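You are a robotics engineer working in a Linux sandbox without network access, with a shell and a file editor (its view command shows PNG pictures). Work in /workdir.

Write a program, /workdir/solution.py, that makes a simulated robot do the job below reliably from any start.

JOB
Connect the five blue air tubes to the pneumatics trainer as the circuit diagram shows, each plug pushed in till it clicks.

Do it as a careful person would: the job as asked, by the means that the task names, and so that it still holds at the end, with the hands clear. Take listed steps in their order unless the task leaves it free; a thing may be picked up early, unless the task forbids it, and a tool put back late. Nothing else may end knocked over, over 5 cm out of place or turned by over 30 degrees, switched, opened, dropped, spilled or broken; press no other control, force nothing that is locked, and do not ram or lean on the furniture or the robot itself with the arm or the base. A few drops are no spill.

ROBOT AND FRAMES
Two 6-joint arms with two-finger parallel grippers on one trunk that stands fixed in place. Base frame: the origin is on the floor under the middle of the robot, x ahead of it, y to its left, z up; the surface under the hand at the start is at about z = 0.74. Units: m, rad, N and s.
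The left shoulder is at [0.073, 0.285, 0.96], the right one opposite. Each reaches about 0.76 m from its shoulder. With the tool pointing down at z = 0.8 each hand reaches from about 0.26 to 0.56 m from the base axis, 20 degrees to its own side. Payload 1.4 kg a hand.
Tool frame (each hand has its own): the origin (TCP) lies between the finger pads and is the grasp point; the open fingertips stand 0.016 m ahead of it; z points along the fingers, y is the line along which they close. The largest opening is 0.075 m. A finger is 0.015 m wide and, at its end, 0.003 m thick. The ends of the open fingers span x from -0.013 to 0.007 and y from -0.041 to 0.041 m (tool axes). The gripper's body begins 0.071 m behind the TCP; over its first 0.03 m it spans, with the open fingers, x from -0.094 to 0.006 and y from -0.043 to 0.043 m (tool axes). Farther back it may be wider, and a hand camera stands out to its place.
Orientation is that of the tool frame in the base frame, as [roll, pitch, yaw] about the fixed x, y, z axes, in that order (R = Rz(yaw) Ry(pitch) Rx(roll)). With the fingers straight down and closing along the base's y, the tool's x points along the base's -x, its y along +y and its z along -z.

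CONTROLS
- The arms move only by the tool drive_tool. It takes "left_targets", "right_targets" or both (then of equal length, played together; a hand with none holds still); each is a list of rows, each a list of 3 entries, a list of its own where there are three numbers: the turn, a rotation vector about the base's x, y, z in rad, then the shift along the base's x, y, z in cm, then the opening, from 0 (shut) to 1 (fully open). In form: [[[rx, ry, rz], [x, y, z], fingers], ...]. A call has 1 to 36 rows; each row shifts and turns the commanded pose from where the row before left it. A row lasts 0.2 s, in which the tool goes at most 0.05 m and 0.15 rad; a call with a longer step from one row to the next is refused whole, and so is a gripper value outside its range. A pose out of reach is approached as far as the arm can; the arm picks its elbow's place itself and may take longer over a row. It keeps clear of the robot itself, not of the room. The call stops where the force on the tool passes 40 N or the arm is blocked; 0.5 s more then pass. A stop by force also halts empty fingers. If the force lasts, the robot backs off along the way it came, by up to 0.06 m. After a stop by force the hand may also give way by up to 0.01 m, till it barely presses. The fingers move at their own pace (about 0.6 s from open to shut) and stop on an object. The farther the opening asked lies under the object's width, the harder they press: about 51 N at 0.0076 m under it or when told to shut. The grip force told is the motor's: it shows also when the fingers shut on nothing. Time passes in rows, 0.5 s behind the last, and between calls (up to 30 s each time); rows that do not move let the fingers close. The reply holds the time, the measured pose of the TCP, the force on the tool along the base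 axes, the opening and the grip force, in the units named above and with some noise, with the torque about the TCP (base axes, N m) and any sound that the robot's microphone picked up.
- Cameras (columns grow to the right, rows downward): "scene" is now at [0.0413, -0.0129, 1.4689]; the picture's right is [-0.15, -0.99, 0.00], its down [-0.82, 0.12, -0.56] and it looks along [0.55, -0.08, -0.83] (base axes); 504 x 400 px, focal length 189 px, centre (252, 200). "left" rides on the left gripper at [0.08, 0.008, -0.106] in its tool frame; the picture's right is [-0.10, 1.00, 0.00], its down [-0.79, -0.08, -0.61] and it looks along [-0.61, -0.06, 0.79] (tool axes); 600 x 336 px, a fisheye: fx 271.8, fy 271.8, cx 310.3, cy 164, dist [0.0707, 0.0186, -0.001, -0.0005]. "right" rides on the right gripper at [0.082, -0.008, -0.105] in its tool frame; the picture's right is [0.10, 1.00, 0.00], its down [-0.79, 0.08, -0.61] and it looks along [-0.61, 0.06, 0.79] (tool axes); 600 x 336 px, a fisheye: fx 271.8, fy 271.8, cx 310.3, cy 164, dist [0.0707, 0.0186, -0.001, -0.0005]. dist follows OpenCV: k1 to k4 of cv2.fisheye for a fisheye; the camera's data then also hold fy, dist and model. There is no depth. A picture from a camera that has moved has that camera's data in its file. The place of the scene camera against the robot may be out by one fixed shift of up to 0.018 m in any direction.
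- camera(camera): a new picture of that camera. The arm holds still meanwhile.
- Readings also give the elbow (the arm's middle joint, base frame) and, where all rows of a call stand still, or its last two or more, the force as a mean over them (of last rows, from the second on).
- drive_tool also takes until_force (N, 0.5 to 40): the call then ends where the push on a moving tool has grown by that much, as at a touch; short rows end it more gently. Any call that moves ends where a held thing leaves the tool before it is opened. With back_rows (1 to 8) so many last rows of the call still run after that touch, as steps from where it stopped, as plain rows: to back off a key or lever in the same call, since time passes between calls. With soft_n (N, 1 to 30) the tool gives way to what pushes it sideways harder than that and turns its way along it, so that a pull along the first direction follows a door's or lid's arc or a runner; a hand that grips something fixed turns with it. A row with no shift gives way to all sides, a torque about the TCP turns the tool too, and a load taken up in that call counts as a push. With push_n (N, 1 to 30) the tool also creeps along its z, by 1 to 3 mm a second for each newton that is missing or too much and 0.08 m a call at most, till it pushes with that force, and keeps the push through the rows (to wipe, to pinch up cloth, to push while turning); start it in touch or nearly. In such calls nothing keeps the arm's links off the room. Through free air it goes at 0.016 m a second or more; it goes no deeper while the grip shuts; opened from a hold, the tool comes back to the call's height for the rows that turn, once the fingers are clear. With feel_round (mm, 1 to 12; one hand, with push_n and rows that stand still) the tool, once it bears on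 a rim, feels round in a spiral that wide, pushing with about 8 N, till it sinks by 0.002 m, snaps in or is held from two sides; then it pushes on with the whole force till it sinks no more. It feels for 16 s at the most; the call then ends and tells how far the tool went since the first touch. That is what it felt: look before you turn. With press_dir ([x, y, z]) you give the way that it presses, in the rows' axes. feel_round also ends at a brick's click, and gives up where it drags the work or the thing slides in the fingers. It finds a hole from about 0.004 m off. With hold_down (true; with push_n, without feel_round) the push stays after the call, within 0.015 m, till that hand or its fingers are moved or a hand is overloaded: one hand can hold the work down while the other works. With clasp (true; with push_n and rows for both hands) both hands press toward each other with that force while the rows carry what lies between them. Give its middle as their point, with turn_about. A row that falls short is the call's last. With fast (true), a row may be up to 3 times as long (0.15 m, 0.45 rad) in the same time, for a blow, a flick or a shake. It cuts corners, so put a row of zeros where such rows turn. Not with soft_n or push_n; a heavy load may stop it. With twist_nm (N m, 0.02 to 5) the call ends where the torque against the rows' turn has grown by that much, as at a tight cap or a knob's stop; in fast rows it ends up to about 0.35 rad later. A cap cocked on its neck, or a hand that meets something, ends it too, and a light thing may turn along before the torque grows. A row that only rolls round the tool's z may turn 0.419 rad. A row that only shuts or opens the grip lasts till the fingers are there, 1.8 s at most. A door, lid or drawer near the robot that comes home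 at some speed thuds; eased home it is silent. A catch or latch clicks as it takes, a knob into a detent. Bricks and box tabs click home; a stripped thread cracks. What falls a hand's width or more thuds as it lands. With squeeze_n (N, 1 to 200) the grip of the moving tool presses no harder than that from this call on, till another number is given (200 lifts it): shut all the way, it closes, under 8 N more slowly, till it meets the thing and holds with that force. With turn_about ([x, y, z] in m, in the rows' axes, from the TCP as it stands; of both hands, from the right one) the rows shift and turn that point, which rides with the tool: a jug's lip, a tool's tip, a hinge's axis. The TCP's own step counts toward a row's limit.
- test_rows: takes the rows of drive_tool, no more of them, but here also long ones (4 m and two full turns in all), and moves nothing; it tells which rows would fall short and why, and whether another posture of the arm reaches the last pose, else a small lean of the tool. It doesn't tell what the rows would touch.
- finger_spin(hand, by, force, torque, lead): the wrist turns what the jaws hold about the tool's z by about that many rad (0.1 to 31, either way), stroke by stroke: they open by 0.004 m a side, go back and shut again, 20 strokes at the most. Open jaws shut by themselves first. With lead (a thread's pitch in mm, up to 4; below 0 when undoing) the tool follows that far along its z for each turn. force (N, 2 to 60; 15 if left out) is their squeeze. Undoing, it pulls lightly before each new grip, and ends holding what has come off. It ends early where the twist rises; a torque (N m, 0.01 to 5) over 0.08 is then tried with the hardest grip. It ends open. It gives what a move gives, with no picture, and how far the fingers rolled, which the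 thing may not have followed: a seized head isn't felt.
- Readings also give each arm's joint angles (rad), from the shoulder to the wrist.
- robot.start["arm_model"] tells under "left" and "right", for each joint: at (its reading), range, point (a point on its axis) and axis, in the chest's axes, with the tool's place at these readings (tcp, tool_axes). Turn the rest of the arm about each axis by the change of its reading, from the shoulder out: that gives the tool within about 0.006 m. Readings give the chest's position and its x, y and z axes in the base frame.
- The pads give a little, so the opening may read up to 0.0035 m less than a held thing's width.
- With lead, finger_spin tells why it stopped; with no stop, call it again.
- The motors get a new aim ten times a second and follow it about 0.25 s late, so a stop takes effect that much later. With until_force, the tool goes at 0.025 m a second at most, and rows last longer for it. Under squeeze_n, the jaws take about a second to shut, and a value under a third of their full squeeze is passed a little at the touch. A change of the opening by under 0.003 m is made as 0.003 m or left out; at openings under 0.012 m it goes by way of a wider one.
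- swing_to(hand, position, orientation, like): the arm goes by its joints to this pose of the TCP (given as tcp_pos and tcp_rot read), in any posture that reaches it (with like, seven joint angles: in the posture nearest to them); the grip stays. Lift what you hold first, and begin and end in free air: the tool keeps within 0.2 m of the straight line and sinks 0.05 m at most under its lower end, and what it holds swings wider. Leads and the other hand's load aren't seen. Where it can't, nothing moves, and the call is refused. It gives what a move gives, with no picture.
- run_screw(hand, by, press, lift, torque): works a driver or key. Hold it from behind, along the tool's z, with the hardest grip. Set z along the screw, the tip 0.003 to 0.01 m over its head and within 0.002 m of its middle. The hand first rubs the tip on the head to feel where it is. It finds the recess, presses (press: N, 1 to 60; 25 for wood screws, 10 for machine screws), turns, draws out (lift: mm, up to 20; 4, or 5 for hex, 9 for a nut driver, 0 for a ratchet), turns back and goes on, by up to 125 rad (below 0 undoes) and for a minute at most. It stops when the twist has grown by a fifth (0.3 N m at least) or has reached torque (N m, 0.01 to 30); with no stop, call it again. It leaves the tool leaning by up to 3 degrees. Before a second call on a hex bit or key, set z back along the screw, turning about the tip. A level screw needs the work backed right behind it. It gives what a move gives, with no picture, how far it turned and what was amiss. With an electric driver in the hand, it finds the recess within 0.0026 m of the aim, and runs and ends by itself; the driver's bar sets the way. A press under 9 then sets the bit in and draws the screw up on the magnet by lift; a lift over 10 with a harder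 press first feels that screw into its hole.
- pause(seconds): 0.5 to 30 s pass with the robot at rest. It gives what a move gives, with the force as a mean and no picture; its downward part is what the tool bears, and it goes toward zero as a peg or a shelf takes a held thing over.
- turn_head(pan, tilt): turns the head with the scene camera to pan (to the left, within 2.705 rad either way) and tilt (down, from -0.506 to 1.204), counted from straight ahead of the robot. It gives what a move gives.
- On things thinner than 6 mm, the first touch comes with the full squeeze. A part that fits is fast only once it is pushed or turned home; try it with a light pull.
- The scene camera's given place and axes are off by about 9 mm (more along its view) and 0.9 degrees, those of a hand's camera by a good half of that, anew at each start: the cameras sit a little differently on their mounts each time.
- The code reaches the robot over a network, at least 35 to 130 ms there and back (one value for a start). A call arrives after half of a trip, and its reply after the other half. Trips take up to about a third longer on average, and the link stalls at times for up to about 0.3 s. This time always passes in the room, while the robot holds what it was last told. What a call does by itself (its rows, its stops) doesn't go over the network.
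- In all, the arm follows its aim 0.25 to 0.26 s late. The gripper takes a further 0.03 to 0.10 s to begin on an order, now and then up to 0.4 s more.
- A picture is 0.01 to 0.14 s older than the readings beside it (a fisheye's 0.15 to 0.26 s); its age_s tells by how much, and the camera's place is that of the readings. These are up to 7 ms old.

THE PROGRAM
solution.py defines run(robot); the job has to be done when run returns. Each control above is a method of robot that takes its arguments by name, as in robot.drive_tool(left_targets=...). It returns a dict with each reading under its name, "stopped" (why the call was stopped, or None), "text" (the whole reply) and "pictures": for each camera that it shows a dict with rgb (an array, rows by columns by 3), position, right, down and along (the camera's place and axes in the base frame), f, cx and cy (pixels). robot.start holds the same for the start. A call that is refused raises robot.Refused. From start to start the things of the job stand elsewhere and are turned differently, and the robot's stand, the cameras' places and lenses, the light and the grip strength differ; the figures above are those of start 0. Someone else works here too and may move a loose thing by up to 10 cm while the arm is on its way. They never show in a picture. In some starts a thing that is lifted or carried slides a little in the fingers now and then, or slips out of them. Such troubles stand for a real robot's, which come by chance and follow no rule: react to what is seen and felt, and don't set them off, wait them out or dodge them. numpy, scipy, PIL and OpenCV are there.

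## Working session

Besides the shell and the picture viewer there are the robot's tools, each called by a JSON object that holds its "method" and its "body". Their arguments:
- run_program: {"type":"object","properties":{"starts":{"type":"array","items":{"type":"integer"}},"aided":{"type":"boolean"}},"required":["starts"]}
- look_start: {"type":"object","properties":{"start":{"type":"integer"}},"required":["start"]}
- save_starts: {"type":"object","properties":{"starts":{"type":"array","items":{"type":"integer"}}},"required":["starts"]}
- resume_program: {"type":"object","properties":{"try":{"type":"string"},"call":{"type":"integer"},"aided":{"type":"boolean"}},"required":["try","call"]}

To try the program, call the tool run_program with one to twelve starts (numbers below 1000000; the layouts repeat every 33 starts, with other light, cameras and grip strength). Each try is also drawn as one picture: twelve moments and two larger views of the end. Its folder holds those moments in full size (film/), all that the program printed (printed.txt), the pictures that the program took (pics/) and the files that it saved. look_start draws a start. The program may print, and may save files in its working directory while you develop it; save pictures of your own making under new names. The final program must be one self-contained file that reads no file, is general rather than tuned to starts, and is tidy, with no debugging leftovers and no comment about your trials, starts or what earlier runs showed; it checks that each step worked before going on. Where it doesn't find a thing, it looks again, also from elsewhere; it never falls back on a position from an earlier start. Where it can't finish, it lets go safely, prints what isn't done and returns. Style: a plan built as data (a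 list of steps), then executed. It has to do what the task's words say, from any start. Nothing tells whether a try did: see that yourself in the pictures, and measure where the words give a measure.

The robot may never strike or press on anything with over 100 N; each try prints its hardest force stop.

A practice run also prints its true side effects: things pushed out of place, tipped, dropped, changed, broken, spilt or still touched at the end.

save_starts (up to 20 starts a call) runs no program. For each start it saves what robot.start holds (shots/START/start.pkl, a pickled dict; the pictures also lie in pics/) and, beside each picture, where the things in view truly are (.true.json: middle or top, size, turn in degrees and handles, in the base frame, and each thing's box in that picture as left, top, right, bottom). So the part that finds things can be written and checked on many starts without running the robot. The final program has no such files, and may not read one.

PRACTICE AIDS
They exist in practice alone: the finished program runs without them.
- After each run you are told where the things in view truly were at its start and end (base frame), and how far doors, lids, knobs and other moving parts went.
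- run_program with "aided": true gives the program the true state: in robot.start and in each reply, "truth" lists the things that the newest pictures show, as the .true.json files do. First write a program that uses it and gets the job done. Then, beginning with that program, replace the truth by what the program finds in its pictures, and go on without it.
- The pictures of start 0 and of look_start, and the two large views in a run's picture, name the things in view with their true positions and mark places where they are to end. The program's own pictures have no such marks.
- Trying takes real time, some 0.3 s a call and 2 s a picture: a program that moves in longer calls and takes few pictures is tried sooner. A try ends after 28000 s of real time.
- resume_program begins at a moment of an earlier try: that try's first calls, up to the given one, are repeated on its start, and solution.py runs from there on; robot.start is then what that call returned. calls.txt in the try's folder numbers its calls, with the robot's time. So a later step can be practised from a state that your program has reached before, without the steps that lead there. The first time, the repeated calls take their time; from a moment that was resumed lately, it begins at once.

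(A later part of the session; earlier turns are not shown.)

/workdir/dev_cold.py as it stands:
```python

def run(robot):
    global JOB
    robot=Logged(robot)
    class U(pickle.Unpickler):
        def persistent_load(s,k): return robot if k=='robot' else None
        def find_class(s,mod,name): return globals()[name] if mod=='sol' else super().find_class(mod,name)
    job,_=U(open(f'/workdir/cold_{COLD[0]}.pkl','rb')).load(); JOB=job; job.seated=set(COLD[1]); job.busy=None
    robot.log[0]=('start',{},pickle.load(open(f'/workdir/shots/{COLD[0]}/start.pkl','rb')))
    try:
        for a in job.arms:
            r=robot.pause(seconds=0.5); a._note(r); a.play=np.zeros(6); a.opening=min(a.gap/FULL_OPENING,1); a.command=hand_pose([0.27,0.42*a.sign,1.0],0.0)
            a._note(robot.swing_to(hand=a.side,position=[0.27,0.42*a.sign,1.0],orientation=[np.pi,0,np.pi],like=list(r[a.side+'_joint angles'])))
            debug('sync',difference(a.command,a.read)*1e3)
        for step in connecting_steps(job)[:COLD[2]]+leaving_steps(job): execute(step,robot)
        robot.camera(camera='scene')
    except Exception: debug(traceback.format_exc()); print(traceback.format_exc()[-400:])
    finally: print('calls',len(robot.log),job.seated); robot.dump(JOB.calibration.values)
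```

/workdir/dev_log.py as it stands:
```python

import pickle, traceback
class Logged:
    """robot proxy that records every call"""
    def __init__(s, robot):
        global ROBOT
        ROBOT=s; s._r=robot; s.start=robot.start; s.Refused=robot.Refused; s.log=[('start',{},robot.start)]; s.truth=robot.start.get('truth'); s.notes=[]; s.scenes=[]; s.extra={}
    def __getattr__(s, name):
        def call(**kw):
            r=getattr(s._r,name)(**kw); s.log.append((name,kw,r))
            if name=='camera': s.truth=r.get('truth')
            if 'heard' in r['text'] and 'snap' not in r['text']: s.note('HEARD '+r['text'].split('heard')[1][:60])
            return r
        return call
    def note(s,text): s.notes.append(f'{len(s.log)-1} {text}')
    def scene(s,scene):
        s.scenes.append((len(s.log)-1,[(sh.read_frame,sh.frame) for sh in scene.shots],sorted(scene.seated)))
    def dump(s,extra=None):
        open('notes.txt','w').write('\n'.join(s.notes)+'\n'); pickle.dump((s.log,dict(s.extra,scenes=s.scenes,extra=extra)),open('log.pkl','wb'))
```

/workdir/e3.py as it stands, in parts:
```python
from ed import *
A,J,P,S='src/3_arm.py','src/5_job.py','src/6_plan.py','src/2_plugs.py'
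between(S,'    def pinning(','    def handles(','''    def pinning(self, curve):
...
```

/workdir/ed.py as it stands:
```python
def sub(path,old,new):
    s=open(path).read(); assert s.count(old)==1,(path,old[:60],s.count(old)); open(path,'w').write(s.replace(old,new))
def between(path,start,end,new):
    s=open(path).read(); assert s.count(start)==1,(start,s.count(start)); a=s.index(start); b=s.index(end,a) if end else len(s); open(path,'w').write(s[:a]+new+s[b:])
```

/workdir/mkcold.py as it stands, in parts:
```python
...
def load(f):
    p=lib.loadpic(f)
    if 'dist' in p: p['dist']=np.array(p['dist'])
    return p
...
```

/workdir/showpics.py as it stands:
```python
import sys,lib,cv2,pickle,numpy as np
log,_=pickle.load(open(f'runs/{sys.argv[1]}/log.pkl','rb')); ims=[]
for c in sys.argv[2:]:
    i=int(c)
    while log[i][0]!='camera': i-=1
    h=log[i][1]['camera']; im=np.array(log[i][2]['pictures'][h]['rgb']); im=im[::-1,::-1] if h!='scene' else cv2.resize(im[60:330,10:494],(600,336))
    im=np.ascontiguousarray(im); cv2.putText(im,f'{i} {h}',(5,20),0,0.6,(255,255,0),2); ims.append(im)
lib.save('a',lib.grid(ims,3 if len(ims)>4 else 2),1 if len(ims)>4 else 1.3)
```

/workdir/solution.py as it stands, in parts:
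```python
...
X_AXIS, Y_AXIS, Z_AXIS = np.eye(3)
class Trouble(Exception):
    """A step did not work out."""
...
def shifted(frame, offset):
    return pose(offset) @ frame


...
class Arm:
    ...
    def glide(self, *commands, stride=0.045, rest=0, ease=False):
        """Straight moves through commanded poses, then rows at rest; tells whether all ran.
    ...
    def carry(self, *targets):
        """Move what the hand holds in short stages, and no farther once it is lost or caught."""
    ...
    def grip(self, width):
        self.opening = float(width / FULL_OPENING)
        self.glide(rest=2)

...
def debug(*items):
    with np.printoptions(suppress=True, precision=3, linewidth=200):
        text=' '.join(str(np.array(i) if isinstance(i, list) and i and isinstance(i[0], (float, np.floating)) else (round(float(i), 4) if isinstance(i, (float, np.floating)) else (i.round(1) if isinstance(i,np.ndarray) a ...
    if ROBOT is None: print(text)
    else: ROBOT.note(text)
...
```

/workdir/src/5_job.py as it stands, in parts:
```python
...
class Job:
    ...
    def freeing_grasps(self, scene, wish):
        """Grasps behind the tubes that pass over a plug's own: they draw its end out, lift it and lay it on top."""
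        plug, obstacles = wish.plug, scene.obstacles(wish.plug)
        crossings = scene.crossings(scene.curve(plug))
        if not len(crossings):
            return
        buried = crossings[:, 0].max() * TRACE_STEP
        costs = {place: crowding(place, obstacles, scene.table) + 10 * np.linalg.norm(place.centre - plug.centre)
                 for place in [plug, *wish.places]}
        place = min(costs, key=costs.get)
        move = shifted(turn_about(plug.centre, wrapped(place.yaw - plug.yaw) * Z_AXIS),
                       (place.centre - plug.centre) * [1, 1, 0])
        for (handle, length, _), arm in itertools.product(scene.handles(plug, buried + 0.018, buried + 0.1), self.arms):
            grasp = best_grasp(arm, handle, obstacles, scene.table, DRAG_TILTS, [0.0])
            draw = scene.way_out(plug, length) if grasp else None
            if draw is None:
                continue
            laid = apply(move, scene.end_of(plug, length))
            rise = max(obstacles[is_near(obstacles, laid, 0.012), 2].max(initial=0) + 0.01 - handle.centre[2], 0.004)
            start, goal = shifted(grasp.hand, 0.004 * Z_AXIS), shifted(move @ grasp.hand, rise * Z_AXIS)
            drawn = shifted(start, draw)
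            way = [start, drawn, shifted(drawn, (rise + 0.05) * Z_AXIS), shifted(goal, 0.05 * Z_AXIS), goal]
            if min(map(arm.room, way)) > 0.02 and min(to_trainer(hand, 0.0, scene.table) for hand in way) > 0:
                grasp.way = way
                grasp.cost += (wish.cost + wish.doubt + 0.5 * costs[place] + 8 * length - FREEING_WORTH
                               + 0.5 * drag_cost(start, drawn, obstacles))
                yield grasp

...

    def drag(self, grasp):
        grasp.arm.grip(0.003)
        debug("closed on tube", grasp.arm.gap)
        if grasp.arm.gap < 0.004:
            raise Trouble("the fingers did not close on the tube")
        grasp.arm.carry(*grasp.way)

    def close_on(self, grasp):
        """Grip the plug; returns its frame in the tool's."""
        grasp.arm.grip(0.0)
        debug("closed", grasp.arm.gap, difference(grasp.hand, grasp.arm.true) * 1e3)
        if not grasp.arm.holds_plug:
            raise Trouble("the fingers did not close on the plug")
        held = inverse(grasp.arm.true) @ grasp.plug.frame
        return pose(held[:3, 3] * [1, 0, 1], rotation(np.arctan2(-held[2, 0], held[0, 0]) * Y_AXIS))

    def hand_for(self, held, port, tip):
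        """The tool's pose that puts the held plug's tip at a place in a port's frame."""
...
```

```bash
cd /workdir; cp -r src src_063; for s in 1537 1545 1549 1542 1543 1534 1525 1528; do echo == $s; awk '/GRASP/{n++} n<40' runs/063_start$s/notes.txt | grep -E "GRASP|TROUBLE|stopped|SHORT|resync|NOT FOUND|WRONG|no grasp|HEARD|CAME" | grep -B1 -A1 -E "\([235], |TROUBLE|stopped|resync|SHORT|NOT|WRONG|no grasp|HEARD|CAME" | grep -v "^--" | sed 's/array//; s/  */ /g' | cut -c1-190; done
```

```text
== 1537
196 GRASP [2, 6] right 6 [-0.027 -0.347 0.006] 0.1037 0.45 -0.01 0.03 1.5327 None
232 GRASP [6, 2] left None [-0.122 -0.271 0.005] -2.7513 0.0 -0.0 0.024 1.9397 (2, ([ 0.02, -0.03, 0. , 0. , -0. , -0.24]))
260 GRASP [6, 2] right 2 [-0.02 -0.288 0.004] 0.0003 0.6 -0.01 0.03 0.15 None
303 GRASP [5, 8] right 5 [-0.28 -0.323 0.01 ] 1.4733 0.45 -0.01 0.03 0.105 None
342 GRASP [5, 8] right None [-0.21 -0.311 0.009] 1.1379 0.0 -0.0 0.03 2.7177 (2, ([ 0. , 0.02, 0. , -0. , -0. , 0.37]))
364 GRASP [5, 8] right None [-0.188 -0.345 0.005] 2.2708 0.35 -0.0 0.019 3.4537 (2, ([-0.04, 0.01, 0. , 0. , -0. , -0.29]))
388 GRASP [5, 8] right 8 [-0.136 -0.45 0.005] -1.0072 0.6 -0.006 0.019 7.481 None
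439 stopped right stopped in row 9 (right hand): the arm was blocked; the commanded pose is now the measured one
452 GRASP [7, 9] right 7 [-0.203 -0.534 0.008] -2.1775 0.3 -0.01 0.03 0.6153 None
501 GRASP [7, 9] right 9 [-0.227 -0.507 0.007] -1.6884 0.45 -0.01 0.03 0.0 None
531 stopped right stopped in row 9 (right hand): the arm was blocked; the commanded pose is now the measured one
535 resync [ 9. 0.9 0.1 7.9 -31.1 2.9]
== 1545
196 GRASP [2, 6] left 6 [-0.128 -0.213 0.007] 0.2598 0.45 -0.01 0.03 3.4012 None
210 TROUBLE the tube is caught
223 GRASP [2, 6] left None [-0.216 -0.247 0.005] 0.3369 0.0 0.0 0.03 0.0887 (5, ([0. , 0. , 0.04, 0. , 0. , 0. ]))
234 TROUBLE the tube is caught
247 GRASP [2, 6] left 6 [-0.195 -0.255 0.009] 0.3473 0.45 -0.01 0.03 0.7242 None
284 GRASP [6, 2] left None [-0.205 -0.267 0.005] -1.8003 0.0 -0.0 0.03 1.9312 (2, ([ 0.03, -0. , 0. , 0. , 0. , -0.31]))
306 GRASP [6, 2] left 2 [-0.141 -0.199 0.008] 1.044 0.45 -0.01 0.03 0.5 None
333 stopped left stopped in row 9 (left hand): the arm was blocked; the commanded pose is now the measured one
337 resync [ 8.1 3.4 5.8 -0.2 -37.7 0. ]
346 GRASP [5, 8] right 8 [-0.104 -0.375 0.007] 0.0646 0.45 -0.01 0.03 0.6498 None
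394 GRASP [8, 5] left None [-0.141 -0.352 0.005] -2.2503 0.0 -0.0 0.03 0.7851 (2, ([-0.04, 0.01, 0. , 0. , 0. , 0.31]))
421 GRASP [8, 5] left 5 [-0.16 -0.304 0.008] 1.1959 0.45 -0.01 0.03 0.0 None
== 1549
46 GRASP [0, 1] left 0 [-0.12 -0.048 0.006] 0.1971 0.45 -0.01 0.03 0.1448 None
71 stopped left stopped in row 9 (left hand): the arm was blocked; the commanded pose is now the measured one
75 resync [ 6.9 4.4 5.5 11. -44.8 1.6]
84 GRASP [0, 1] left 1 [-0.161 -0.16 0.007] -1.1852 0.45 -0.01 0.03 0.0 None
110 stopped left stopped in row 9 (left hand): the arm was blocked; the commanded pose is now the measured one
123 GRASP [3, 4] left 3 [-0.03 -0.195 0.006] -0.3506 0.45 -0.01 0.03 2.0065 None
159 GRASP [3, 4] left 4 [-0.032 -0.281 0.001] -0.345 0.45 -0.01 0.03 0.0 None
195 GRASP [2, 6] left None [-0.171 -0.112 0.005] 0.4511 0.0 -0.0 0.03 3.8019 (2, ([-0.05, -0.06, 0. , 0. , 0. , 0. ]))
218 GRASP [2, 6] left 2 [-0.101 -0.11 0.008] 0.4864 0.45 -0.01 0.03 1.5885 None
253 GRASP [2, 6] right None [-0.156 -0.199 0.005] 2.7364 0.0 -0.0 0.03 2.7793 (2, ([-0.04, 0.04, 0. , 0. , -0. , -0.57]))
282 GRASP [2, 6] right None [-0.161 -0.211 0.005] 2.3108 0.0 0.0 0.03 -1.3 (5, ([-0.01, 0.02, 0.03, 0. , 0. , -0.01]))
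320 GRASP [2, 6] right 6 [-0.113 -0.248 0.018] -0.8131 0.45 -0.01 0.03 0.2 None
== 1542
300 GRASP [5, 8] right 8 [-0.192 -0.377 0.009] -0.5607 0.45 -0.01 0.03 1.3221 None
341 GRASP [8, 5] left None [-0.15 -0.351 0.005] -2.1906 0.0 -0.0 0.03 1.071 (2, ([-0.03, -0.02, 0. , 0. , -0. , 0.25]))
369 GRASP [8, 5] right 5 [-0.163 -0.323 0.007] 1.1944 0.6 -0.01 0.03 0.15 None
409 GRASP [7, 9] right 9 [-0.131 -0.534 0.007] -0.3761 0.45 -0.01 0.03 1.6712 None
433 stopped right stopped in row 9 (right hand): the arm was blocked; the commanded pose is now the measured one
439 resync [ 9.5 -0.7 4.4 -6.4 -25.3 -1.7]
446 GRASP [9, 7] right None [-0.129 -0.483 0.006] 0.7622 0.35 -0.0 0.03 1.2259 (2, ([-0.04, -0.02, 0. , -0. , 0. , 0.29]))
468 GRASP [9, 7] right 7 [-0.132 -0.453 0.005] 1.0357 0.45 -0.01 0.03 0.0 None
487 resync [-12. -5. -3.8 -26.4 24.8 0.2]
== 1543
201 GRASP [2, 6] left 6 [-0.084 -0.296 0.006] -0.7298 0.6 -0.01 0.03 1.5847 None
237 GRASP [6, 2] left None [-0.14 -0.279 0.005] -1.7155 0.0 -0.0 0.03 1.4343 (2, ([ 0.08, -0.02, 0. , 0. , 0. , -0.48]))
260 GRASP [6, 2] left 2 [-0.012 -0.264 0.003] 0.2073 0.6 -0.014 0.019 3.0705 None
303 GRASP [5, 8] right 8 [-0.065 -0.462 0.003] 0.5014 0.45 -0.01 0.03 1.733 None
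348 GRASP [8, 5] left None [-0.088 -0.371 0.005] -2.7632 0.0 -0.0 0.03 1.4749 (2, ([-0.07, -0.01, 0. , 0. , -0. , 0.56]))
376 GRASP [8, 5] left None [-0.135 -0.365 0.005] -2.348 0.0 -0.0 0.03 1.0799 (2, ([-0.02, -0.02, 0. , 0. , 0. , -0.03]))
396 PARTNER NOT FOUND [0.45 0.028 0.746]
396 no grasp
406 GRASP [8, 5] left None [-0.118 -0.352 0.005] -2.3885 0.0 0.0 0.024 -1.3978 (5, ([-0.03, -0.03, 0.04, -0. , 0. , 0.15]))
440 GRASP [8, 5] right 5 [-0.123 -0.342 0.024] 0.9271 0.6 -0.01 0.03 0.1532 None
== 1534
46 GRASP [0, 1] left 1 [-0.047 -0.017 0.004] -0.2435 0.45 -0.01 0.03 0.1901 None
93 GRASP [1, 0] left None [-0.072 0.061 0.006] 0.5806 0.35 -0.01 0.03 0.2648 (2, ([ 0.01, -0.03, 0. , -0. , 0. , -0.13]))
114 GRASP [1, 0] left 0 [-0.062 0.036 0.006] 0.452 0.45 -0.01 0.03 0.0 None
142 stopped left stopped in row 9 (left hand): the arm was blocked; the commanded pose is now the measured one
148 resync [ 8.7 -1.4 2.3 -3.4 -23.8 -4. ]
155 GRASP [3, 4] left 4 [-0.101 -0.177 0.005] -0.529 0.45 -0.01 0.03 1.4278 None
230 GRASP [2, 6] left 6 [-0.071 -0.33 0.006] -0.0642 0.45 -0.01 0.03 1.5817 None
266 GRASP [6, 2] left None [-0.153 -0.277 0.005] -2.6479 0.0 -0.0 0.03 2.1448 (2, ([-0.04, -0. , 0. , -0. , 0. , 0.5 ]))
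288 GRASP [6, 2] left 2 [-0.134 -0.193 0.006] 1.0525 0.45 -0.01 0.03 0.5 None
450 GRASP [7, 9] right 9 [-0.12 -0.558 0.006] -0.9627 0.45 -0.01 0.03 0.0 None
484 stopped right stopped in row 10 (right hand): the arm was blocked; the commanded pose is now the measured one
== 1525
== 1528
125 GRASP [3, 4] left 3 [-0.079 -0.118 0.006] 0.5188 0.45 -0.01 0.03 0.623 None
162 GRASP [3, 4] left None [-0.082 -0.261 0.005] -0.2457 0.35 -0.0 0.024 1.2044 (2, ([ 0.02, 0.03, 0. , 0. , -0. , 0.1 ]))
190 GRASP [3, 4] right 4 [-0.023 -0.248 0.006] -0.0574 0.45 -0.01 0.03 0.0 None
226 GRASP [2, 6] right 6 [-0.05 -0.367 0.007] -0.0137 0.45 -0.01 0.03 1.5293 None
265 GRASP [6, 2] left None [-0.101 -0.266 0.005] 0.2229 0.35 -0.0 0.019 1.9176 (2, ([ 0.02, -0.03, 0. , -0. , 0. , -0.15]))
283 stopped left , approached as far as the arm can: row 1 (row 1: the arm can't take that pose from this posture; short by 0.014 m and 0
284 stopped left , approached as far as the arm can: row 1 (row 1: the arm can't take that pose from this posture; short by 0.01 m and 0.
294 GRASP [6, 2] left 2 [-0.012 -0.295 0.003] -0.0711 0.6 -0.01 0.03 0.35 None
416 GRASP [7, 9] right 9 [-0.039 -0.572 0.006] -0.0174 0.45 -0.01 0.03 1.5768 None
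456 GRASP [9, 7] right None [-0.104 -0.492 0.007] 0.4975 0.35 -0.0 0.03 1.2709 (2, ([-0.04, -0.02, 0. , -0. , -0. , 0.25]))
478 GRASP [9, 7] right None [-0.118 -0.488 0.006] 0.682 0.0 -0.0 0.03 1.1729 (2, ([-0.04, -0.02, 0. , 0. , 0. , 0.22]))
500 GRASP [9, 7] right 7 [-0.109 -0.454 0.007] 0.8579 0.6 -0.014 0.019 1.6452 None
523 resync [-12.5 -1.6 -6.5 -7.9 41.7 5.9]
```

```bash
cd /workdir; export OMP_NUM_THREADS=1; awk '$1>=196 && $1<=247' runs/063_start1545/notes.txt | cut -c1-150 | grep -v -E "approach|refit|certainty"; awk '$1>=275 && $1<=290' runs/063_start1528/notes.txt | cut -c1-150; python3 - <<'E'
import pickle,numpy as np
for run,rng in (('063_start1528',range(279,288)),('063_start1545',range(228,238))):
    log,_=pickle.load(open(f'runs/{run}/log.pkl','rb'))
    for i in rng:
        n,kw,r=log[i]
        if n!='drive_tool': continue
        s='left' if 'left_targets' in kw else 'right'; rows=kw[s+'_targets']
        print(run[-4:],i,s[0],len(rows),np.round(np.sum([x[1] for x in rows],0),1),np.round(r[s+'_tcp_pos'],3),np.round(r[s+'_joint angles'],2))
    del log
E
python3 showpics.py 063_start1545 191 218 226 242
```

```text
196 GRASP [2, 6] left 6 [-0.128 -0.213  0.007] 0.2598 0.45 -0.01 0.03 3.4012 None
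201 at grasp [-1.2  0.9  0.1 -2.1  6.9 -0.6]
202 closed 0.0103 [ 0.1  0.6  0.4 -1.1  0.  -0.2]
203   lag [ 2.  -1.   3.8]
204   lag [ 3.7 -0.7  3.8]
205   lag [ 3.2 -0.9  3.9]
206   lag [ 1.5 -1.5  0.9]
207   lag [-3.3 -2.6 -0.2]
208   lag [-7.8 -8.4 -0.8]
209   lag [-13.4 -18.    0.5]
210 TROUBLE the tube is caught
222 options [('l', None, 0.157, 1.4), ('r', None, 0.157, 1.5), ('l', None, 0.152, 1.5), ('r', None, 0.152, 1.6), ('l', None, 0.147, 1.7)]
223 GRASP [2, 6] left None [-0.216 -0.247  0.005] 0.3369 0.0 0.0 0.03 0.0887 (5, array([0.  , 0.  , 0.04, 0.  , 0.  , 0.  ]))
228 at grasp [ 1.4 -0.4  3.7 -1.7 -6.9 -1.9]
229 closed on tube 0.0053
230   lag [-0.427 -0.625 -0.099]
231   lag [-8.9  0.4 -1.1]
232   lag [-13.1   1.3  -1.3]
233   lag [-17.7   1.7  -2.1]
234   lag [-24.4   3.7  -3.5]
234 TROUBLE the tube is caught
246 options [('l', 6, 0.149, 0.7), ('r', 6, 0.149, 1.1), ('l', 2, 0.218, 1.7), ('l', 6, 0.028, 3.5), ('r', 6, 0.028, 3.9)]
247 GRASP [2, 6] left 6 [-0.195 -0.255  0.009] 0.3473 0.45 -0.01 0.03 0.7242 None
275 at grasp [-0.8 -0.   2.9 -2.  -2.8 -1.4]
276 closed on tube 0.0055
277   lag [1.4 1.3 0.9]
278   lag [ 0.227  0.755 -0.922]
279   lag [-0.9  0.4 -1.9]
283 stopped left , approached as far as the arm can: row 1 (row 1: the arm can't take that pose from this posture; short by 0.014 m and 0
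284 stopped left , approached as far as the arm can: row 1 (row 1: the arm can't take that pose from this posture; short by 0.01 m and 0.
1528 279 l 2 [ 0.9 -1.6 -0.1] [ 0.458 -0.092  0.762] [0.8  1.42 0.   0.38 1.13 1.84 0.85]
1528 280 l 2 [ 0.1 -0.   0.2] [ 0.458 -0.091  0.761] [0.8  1.45 0.   0.3  1.17 1.84 0.85]
1528 281 l 2 [0. 0. 0.] [ 0.46  -0.093  0.764] [0.8  1.46 0.   0.27 1.18 1.84 0.85]
1528 282 l 3 [-1.5 -0.3  4.9] [ 0.442 -0.095  0.807] [0.82 1.31 0.   0.41 1.21 1.84 0.87]
1528 283 l 2 [-0.1 -0.1  5. ] [ 0.443 -0.096  0.823] [0.82 1.32 0.   0.33 1.27 1.84 0.87]
1528 284 l 2 [0.  0.  3.9] [ 0.443 -0.096  0.834] [0.82 1.32 0.   0.29 1.31 1.84 0.87]
1528 285 l 20 [-17.5  51.5  16.5] [0.264 0.421 0.995] [-0.45  0.02  0.    1.74  1.39  1.58 -0.45]
1528 286 r 13 [15.3 28.9 -8.9] [ 0.418 -0.136  0.909] [0.42 0.58 0.   1.34 1.14 1.62 0.31]
1545 228 l 4 [-0.1  0.  -1.3] [0.324 0.154 0.757] [0.39 0.53 0.   2.13 0.44 1.54 0.74]
1545 229 l 2 [0. 0. 0.] [0.323 0.156 0.757] [0.39 0.54 0.   2.12 0.44 1.55 0.73]
1545 230 l 1 [-0.1 -0.1  0.5] [0.323 0.155 0.758] [0.39 0.54 0.   2.12 0.45 1.54 0.73]
1545 231 l 2 [-2.4 -1.  -0. ] [0.307 0.145 0.758] [0.45 0.49 0.   2.2  0.39 1.56 0.79]
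1545 232 l 2 [-2.4 -1.  -0. ] [0.288 0.134 0.758] [0.51 0.45 0.   2.26 0.35 1.56 0.86]
1545 233 l 2 [-2.4 -1.  -0. ] [0.268 0.124 0.759] [0.58 0.4  0.   2.34 0.31 1.58 0.93]
1545 234 l 2 [-2.4 -1.  -0. ] [0.251 0.112 0.761] [0.64 0.37 0.   2.39 0.28 1.57 0.99]
1545 235 l 3 [ 2.4 -0.4  0.4] [0.254 0.112 0.761] [0.64 0.37 0.   2.39 0.27 1.58 0.99]
1545 236 l 2 [0. 0. 0.] [0.254 0.112 0.761] [0.64 0.37 0.   2.39 0.27 1.58 0.99]
1545 237 l 3 [-0.3  0.3  5. ] [0.246 0.117 0.808] [0.64 0.19 0.   2.36 0.48 1.58 0.99]
```

View /workdir/v/a.png

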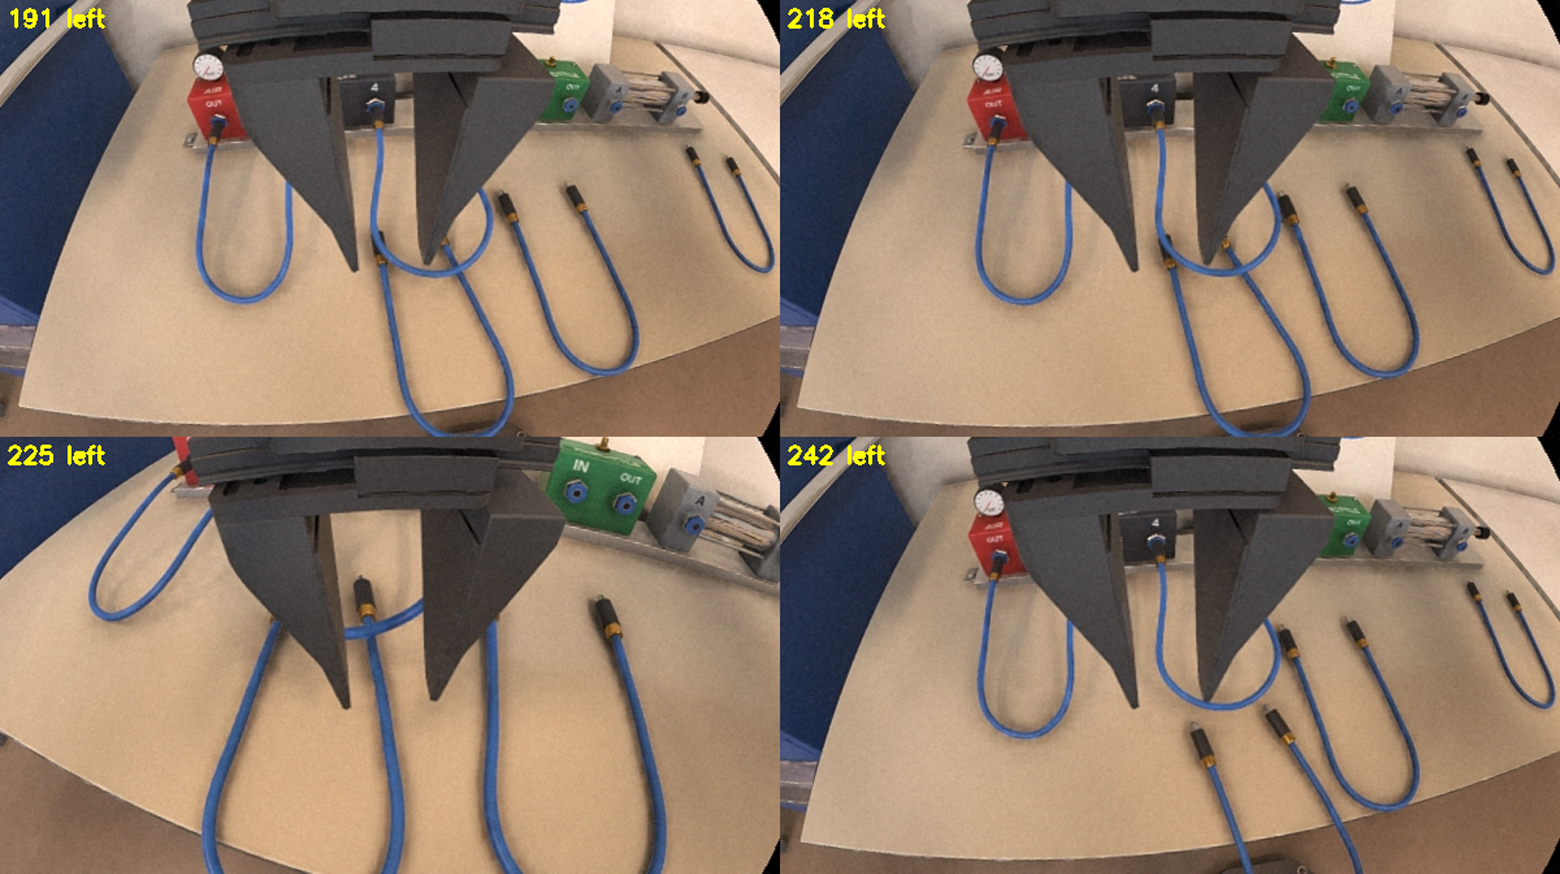

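```bash
cd /workdir; export OMP_NUM_THREADS=1 OPENBLAS_NUM_THREADS=1; PYTHONPATH=. python3 - <<'E'
from ed import *
between('src/5_job.py','    def drag(self, grasp):','    def close_on(','''    def drag(self, grasp):
        """Move a tube along the grasp's way; if it is caught it is brought back."""
        arm, passed = grasp.arm, []
        arm.grip(0.003)
        debug("closed on tube", arm.gap)
        if arm.gap < 0.004:
            raise Trouble("the fingers did not close on the tube")
        try:
            for target in grasp.way:
                passed.append(arm.command)
                arm.carry(target)
        except Trouble:
            if arm.gap > 0.002:
                arm.glide(*passed[::-1], stride=0.02)
            raise

''')
sub('src/5_job.py','start, goal = shifted(grasp.hand, 0.004 * Z_AXIS), shifted','start, goal = shifted(grasp.hand, 0.01 * Z_AXIS), shifted')
E
python3 final.py; sed -n 1048p solution.py; python3 mkstate.py 2>&1 | tail -1; sed -n 20,60p mkstate.py; cat dev_x6.py
```

```text
line 1048 129
unused run
2025 lines; open/pickle/truth: ['import itertools', 'import dataclass', 'import cv2', 'import numpy']
            if span < 0.87 * (TUBE_LENGTH - length) and not is_near(obstacles[obstacles[:, 4] != LOOSE], end + pull, 0.02).any():
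IndexError: list index out of range
                            for n,k,r in log[1:R.n+1]:
                                if n=='camera': continue
                                c._note(r)
                                for w,p,o in k.get(a.side+'_targets',[]): c.command=m.advanced(c.command,np.r_[np.array(p)/100,w]); c.opening=o
                                if r['stopped'] and a.side+'_targets' in k: c.command=c.read
                            a.command,a.opening=c.command,c.opening
                        out.update(job=job,loc=loc,blob=dumps(m,(job,{k:loc[k] for k in('held','port','pair') if k in loc})))
                    raise Stop
                R.n+=1; assert log[R.n][0]==name,(R.n,name,log[R.n][0]); return log[R.n][2]
            return f
    m.Logged.dump=lambda s,*a:None
    if hook: hook(m)
    try: m.run(R())
    except Stop: pass
    return m,out
def dumps(m,obj):
    class P(pickle.Pickler):
        def persistent_id(s,o):
            if isinstance(o,m.Logged): return 'robot'
            if isinstance(o,np.ndarray) and o.size>50000: return 'none'
    f=io.BytesIO(); P(f).dump(obj); return f.getvalue()
if __name__=='__main__':
    m,out=replay(sys.argv[1],int(sys.argv[2])); open('/workdir/state.pkl','wb').write(out['blob']); print(len(out['blob']),out['job'].seated)

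def run(robot):
    global JOB
    robot=Logged(robot); job,loc=load_job(robot); JOB=job; job.tilts={}; job.tugged={3}; job.busy=None
    for a in job.arms: a.pops=0; c=a.clicks; a._note(robot.start); a.clicks=c; a.command=a.to_read(hand_pose([0.27, 0.42 * a.sign, 1.0], 0.0))
    def tell(what):
        robot.camera(camera='scene'); print(what,[round(t['centre'][0],3) for t in sorted(true_plugs(),key=lambda t:-t['centre'][1])],[(a.clicks,a.pops) for a in job.arms],len(robot.log))
    try:
        tell('start')
        for step in checking_steps(job)[1:]: execute(step,robot)
        for step in leaving_steps(job): execute(step,robot)
        tell('end')
    except Exception: debug(traceback.format_exc()); print(traceback.format_exc()[-400:])
    finally: print('calls',len(robot.log),job.seated,job.lacks_a_click()); robot.dump(JOB.calibration.values)
```

```bash
cd /workdir && ps aux | grep -v grep | grep -E "30170|monitor" ; grep -n "span < 0.87" -B25 -A15 src/2_plugs.py; wc -l src/*.py solution.py
```

```text
372-        """Whether another loose tube lies on a plug's own, and would be carried along."""
373-        for other in self.loose:
374-            x, y, z = np.moveaxis(self.curve(other)[:32] - self.curve(plug)[:32, None], -1, 0)
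375-            heights = z[np.hypot(x, y) < 0.005]
376-            if other not in (plug, self.partner.get(plug)) and len(heights) and heights.mean() > 0.0035:
377-                return True
378-        return False
379-
380-    def end_of(self, plug, length):
381-        """Points of a plug and of so much of its tube."""
382-        return np.vstack([plug.at(np.arange(PLUG_TIP, PLUG_REAR, -TRACE_STEP)),
383-                          self.curve(plug)[:round(length / TRACE_STEP) + 1]])
384-
385-    def way_out(self, plug, length):
386-        """A short, straight pull that gets a tube's end of this length from under the connected tubes, or None.
387-
388-        It must leave the rest of the tube slack.
389-        """
390-        end, obstacles = self.end_of(plug, length), self.obstacles(plug)
391-        anchors = [seat.at(PLUG_REAR) for seat in self.seated.values() if self.partner.get(seat) is plug]
392-        x, y, _ = end[-1] - end[0]
393-        pulls = itertools.product(np.arange(0.05, 0.19, 0.01), np.linspace(-0.75, 0.75, 7))
394-        for distance, angle in sorted(pulls, key=lambda pull: pull[0] + 0.1 * pull[1] ** 2):
395-            pull = distance * direction(np.arctan2(y, x) + angle)
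396-            span = max((np.linalg.norm(end[-1] + pull - anchor) for anchor in anchors), default=0)
397:            if span < 0.87 * (TUBE_LENGTH - length) and not is_near(obstacles[obstacles[:, 4] != LOOSE], end + pull, 0.02).any():
398-                return pull
399-        return None
400-
401-    def handles(self, plug, near, far):
402-        """Places to hold a plug's tube between two lengths of it, as made-up plugs.
403-
404-        Each comes with its length, and the yaw in which the tube runs on from there.
405-        """
406-        curve = self.curve(plug)
407-        for k in range(round(near / TRACE_STEP), min(len(curve) - 2, round(far / TRACE_STEP)), 3):
408-            x, y, _ = curve[k + 2] - curve[k - 2]
409-            centre = np.r_[curve[k, :2], max(curve[k, 2] - 0.004, self.table[2, 3] + PLUG_RADIUS - 0.001)]
410-            for way in (1, -1):
411-                yield Plug(centre, np.arctan2(way * y, way * x), 0.0), k * TRACE_STEP, np.arctan2(y, x)
412-
   287 src/0_base.py
   369 src/1_calib.py
   427 src/2_plugs.py
   195 src/3_arm.py
   132 src/4_grasp.py
   576 src/5_job.py
    64 src/6_plan.py
    32 src/9_debug.py
  2024 solution.py
  4106 total
```

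```bash
cd /workdir && diff -r src_063 src; cat cold.sh; cat build.sh; cat final.py
```

```text
diff -r src_063/5_job.py src/5_job.py
307c307
<             start, goal = shifted(grasp.hand, 0.004 * Z_AXIS), shifted(move @ grasp.hand, rise * Z_AXIS)
---
>             start, goal = shifted(grasp.hand, 0.01 * Z_AXIS), shifted(move @ grasp.hand, rise * Z_AXIS)
394,396c394,398
<         grasp.arm.grip(0.003)
<         debug("closed on tube", grasp.arm.gap)
<         if grasp.arm.gap < 0.004:
---
>         """Move a tube along the grasp's way; if it is caught it is brought back."""
>         arm, passed = grasp.arm, []
>         arm.grip(0.003)
>         debug("closed on tube", arm.gap)
>         if arm.gap < 0.004:
398c400,407
<         grasp.arm.carry(*grasp.way)
---
>         try:
>             for target in grasp.way:
>                 passed.append(arm.command)
>                 arm.carry(target)
>         except Trouble:
>             if arm.gap > 0.002:
>                 arm.glide(*passed[::-1], stride=0.02)
>             raise
#!/bin/bash
# ./cold.sh START "seated" NSTEPS [extra python]
cd /workdir; ./build.sh dev_log.py dev_cold.py; echo "COLD=($1,[$2],$3); $4" >> solution.py
#!/bin/bash
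# ./build.sh [dev files...] : core.py = src/*.py ; solution.py = core + dev files
cd /workdir; cat src/[0-9]_*.py > core.py; cat core.py "$@" > solution.py
"""build the clean solution.py"""
import glob,re,ast
s=''.join(open(f).read().strip('\n')+'\n\n\n' for f in sorted(glob.glob('src/[0-6]_*.py')))
s='\n'.join(l for l in s.split('\n') if 'debug' not in l).rstrip('\n')+'\n'
open('solution.py','w').write(s); t=ast.parse(s)
for i,l in enumerate(s.split('\n'),1):
    if len(l)>120 or l!=l.rstrip(): print('line',i,len(l))
names=re.findall(r'\w+',s)
for n in ast.walk(t):
    if isinstance(n,(ast.FunctionDef,ast.ClassDef)) and names.count(n.name)<2 and not n.name.startswith('__'): print('unused',n.name)
    if isinstance(n,ast.Name) and isinstance(n.ctx,ast.Store) and n.id.isupper() and names.count(n.id)<2: print('unused',n.id)
    if isinstance(n,ast.FunctionDef):
        st={m.id for m in ast.walk(n) if isinstance(m,ast.Name) and isinstance(m.ctx,ast.Store)}|{a.arg for a in n.args.args}
        ld={m.id for m in ast.walk(n) if isinstance(m,ast.Name) and isinstance(m.ctx,ast.Load)}
        if st-ld-{'_','self'}: print('unused in',n.name,st-ld-{'_','self'})
print(len(s.split('\n')),'lines; open/pickle/truth:',re.findall(r'open\(|pickle|truth|import \w+',s))
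```

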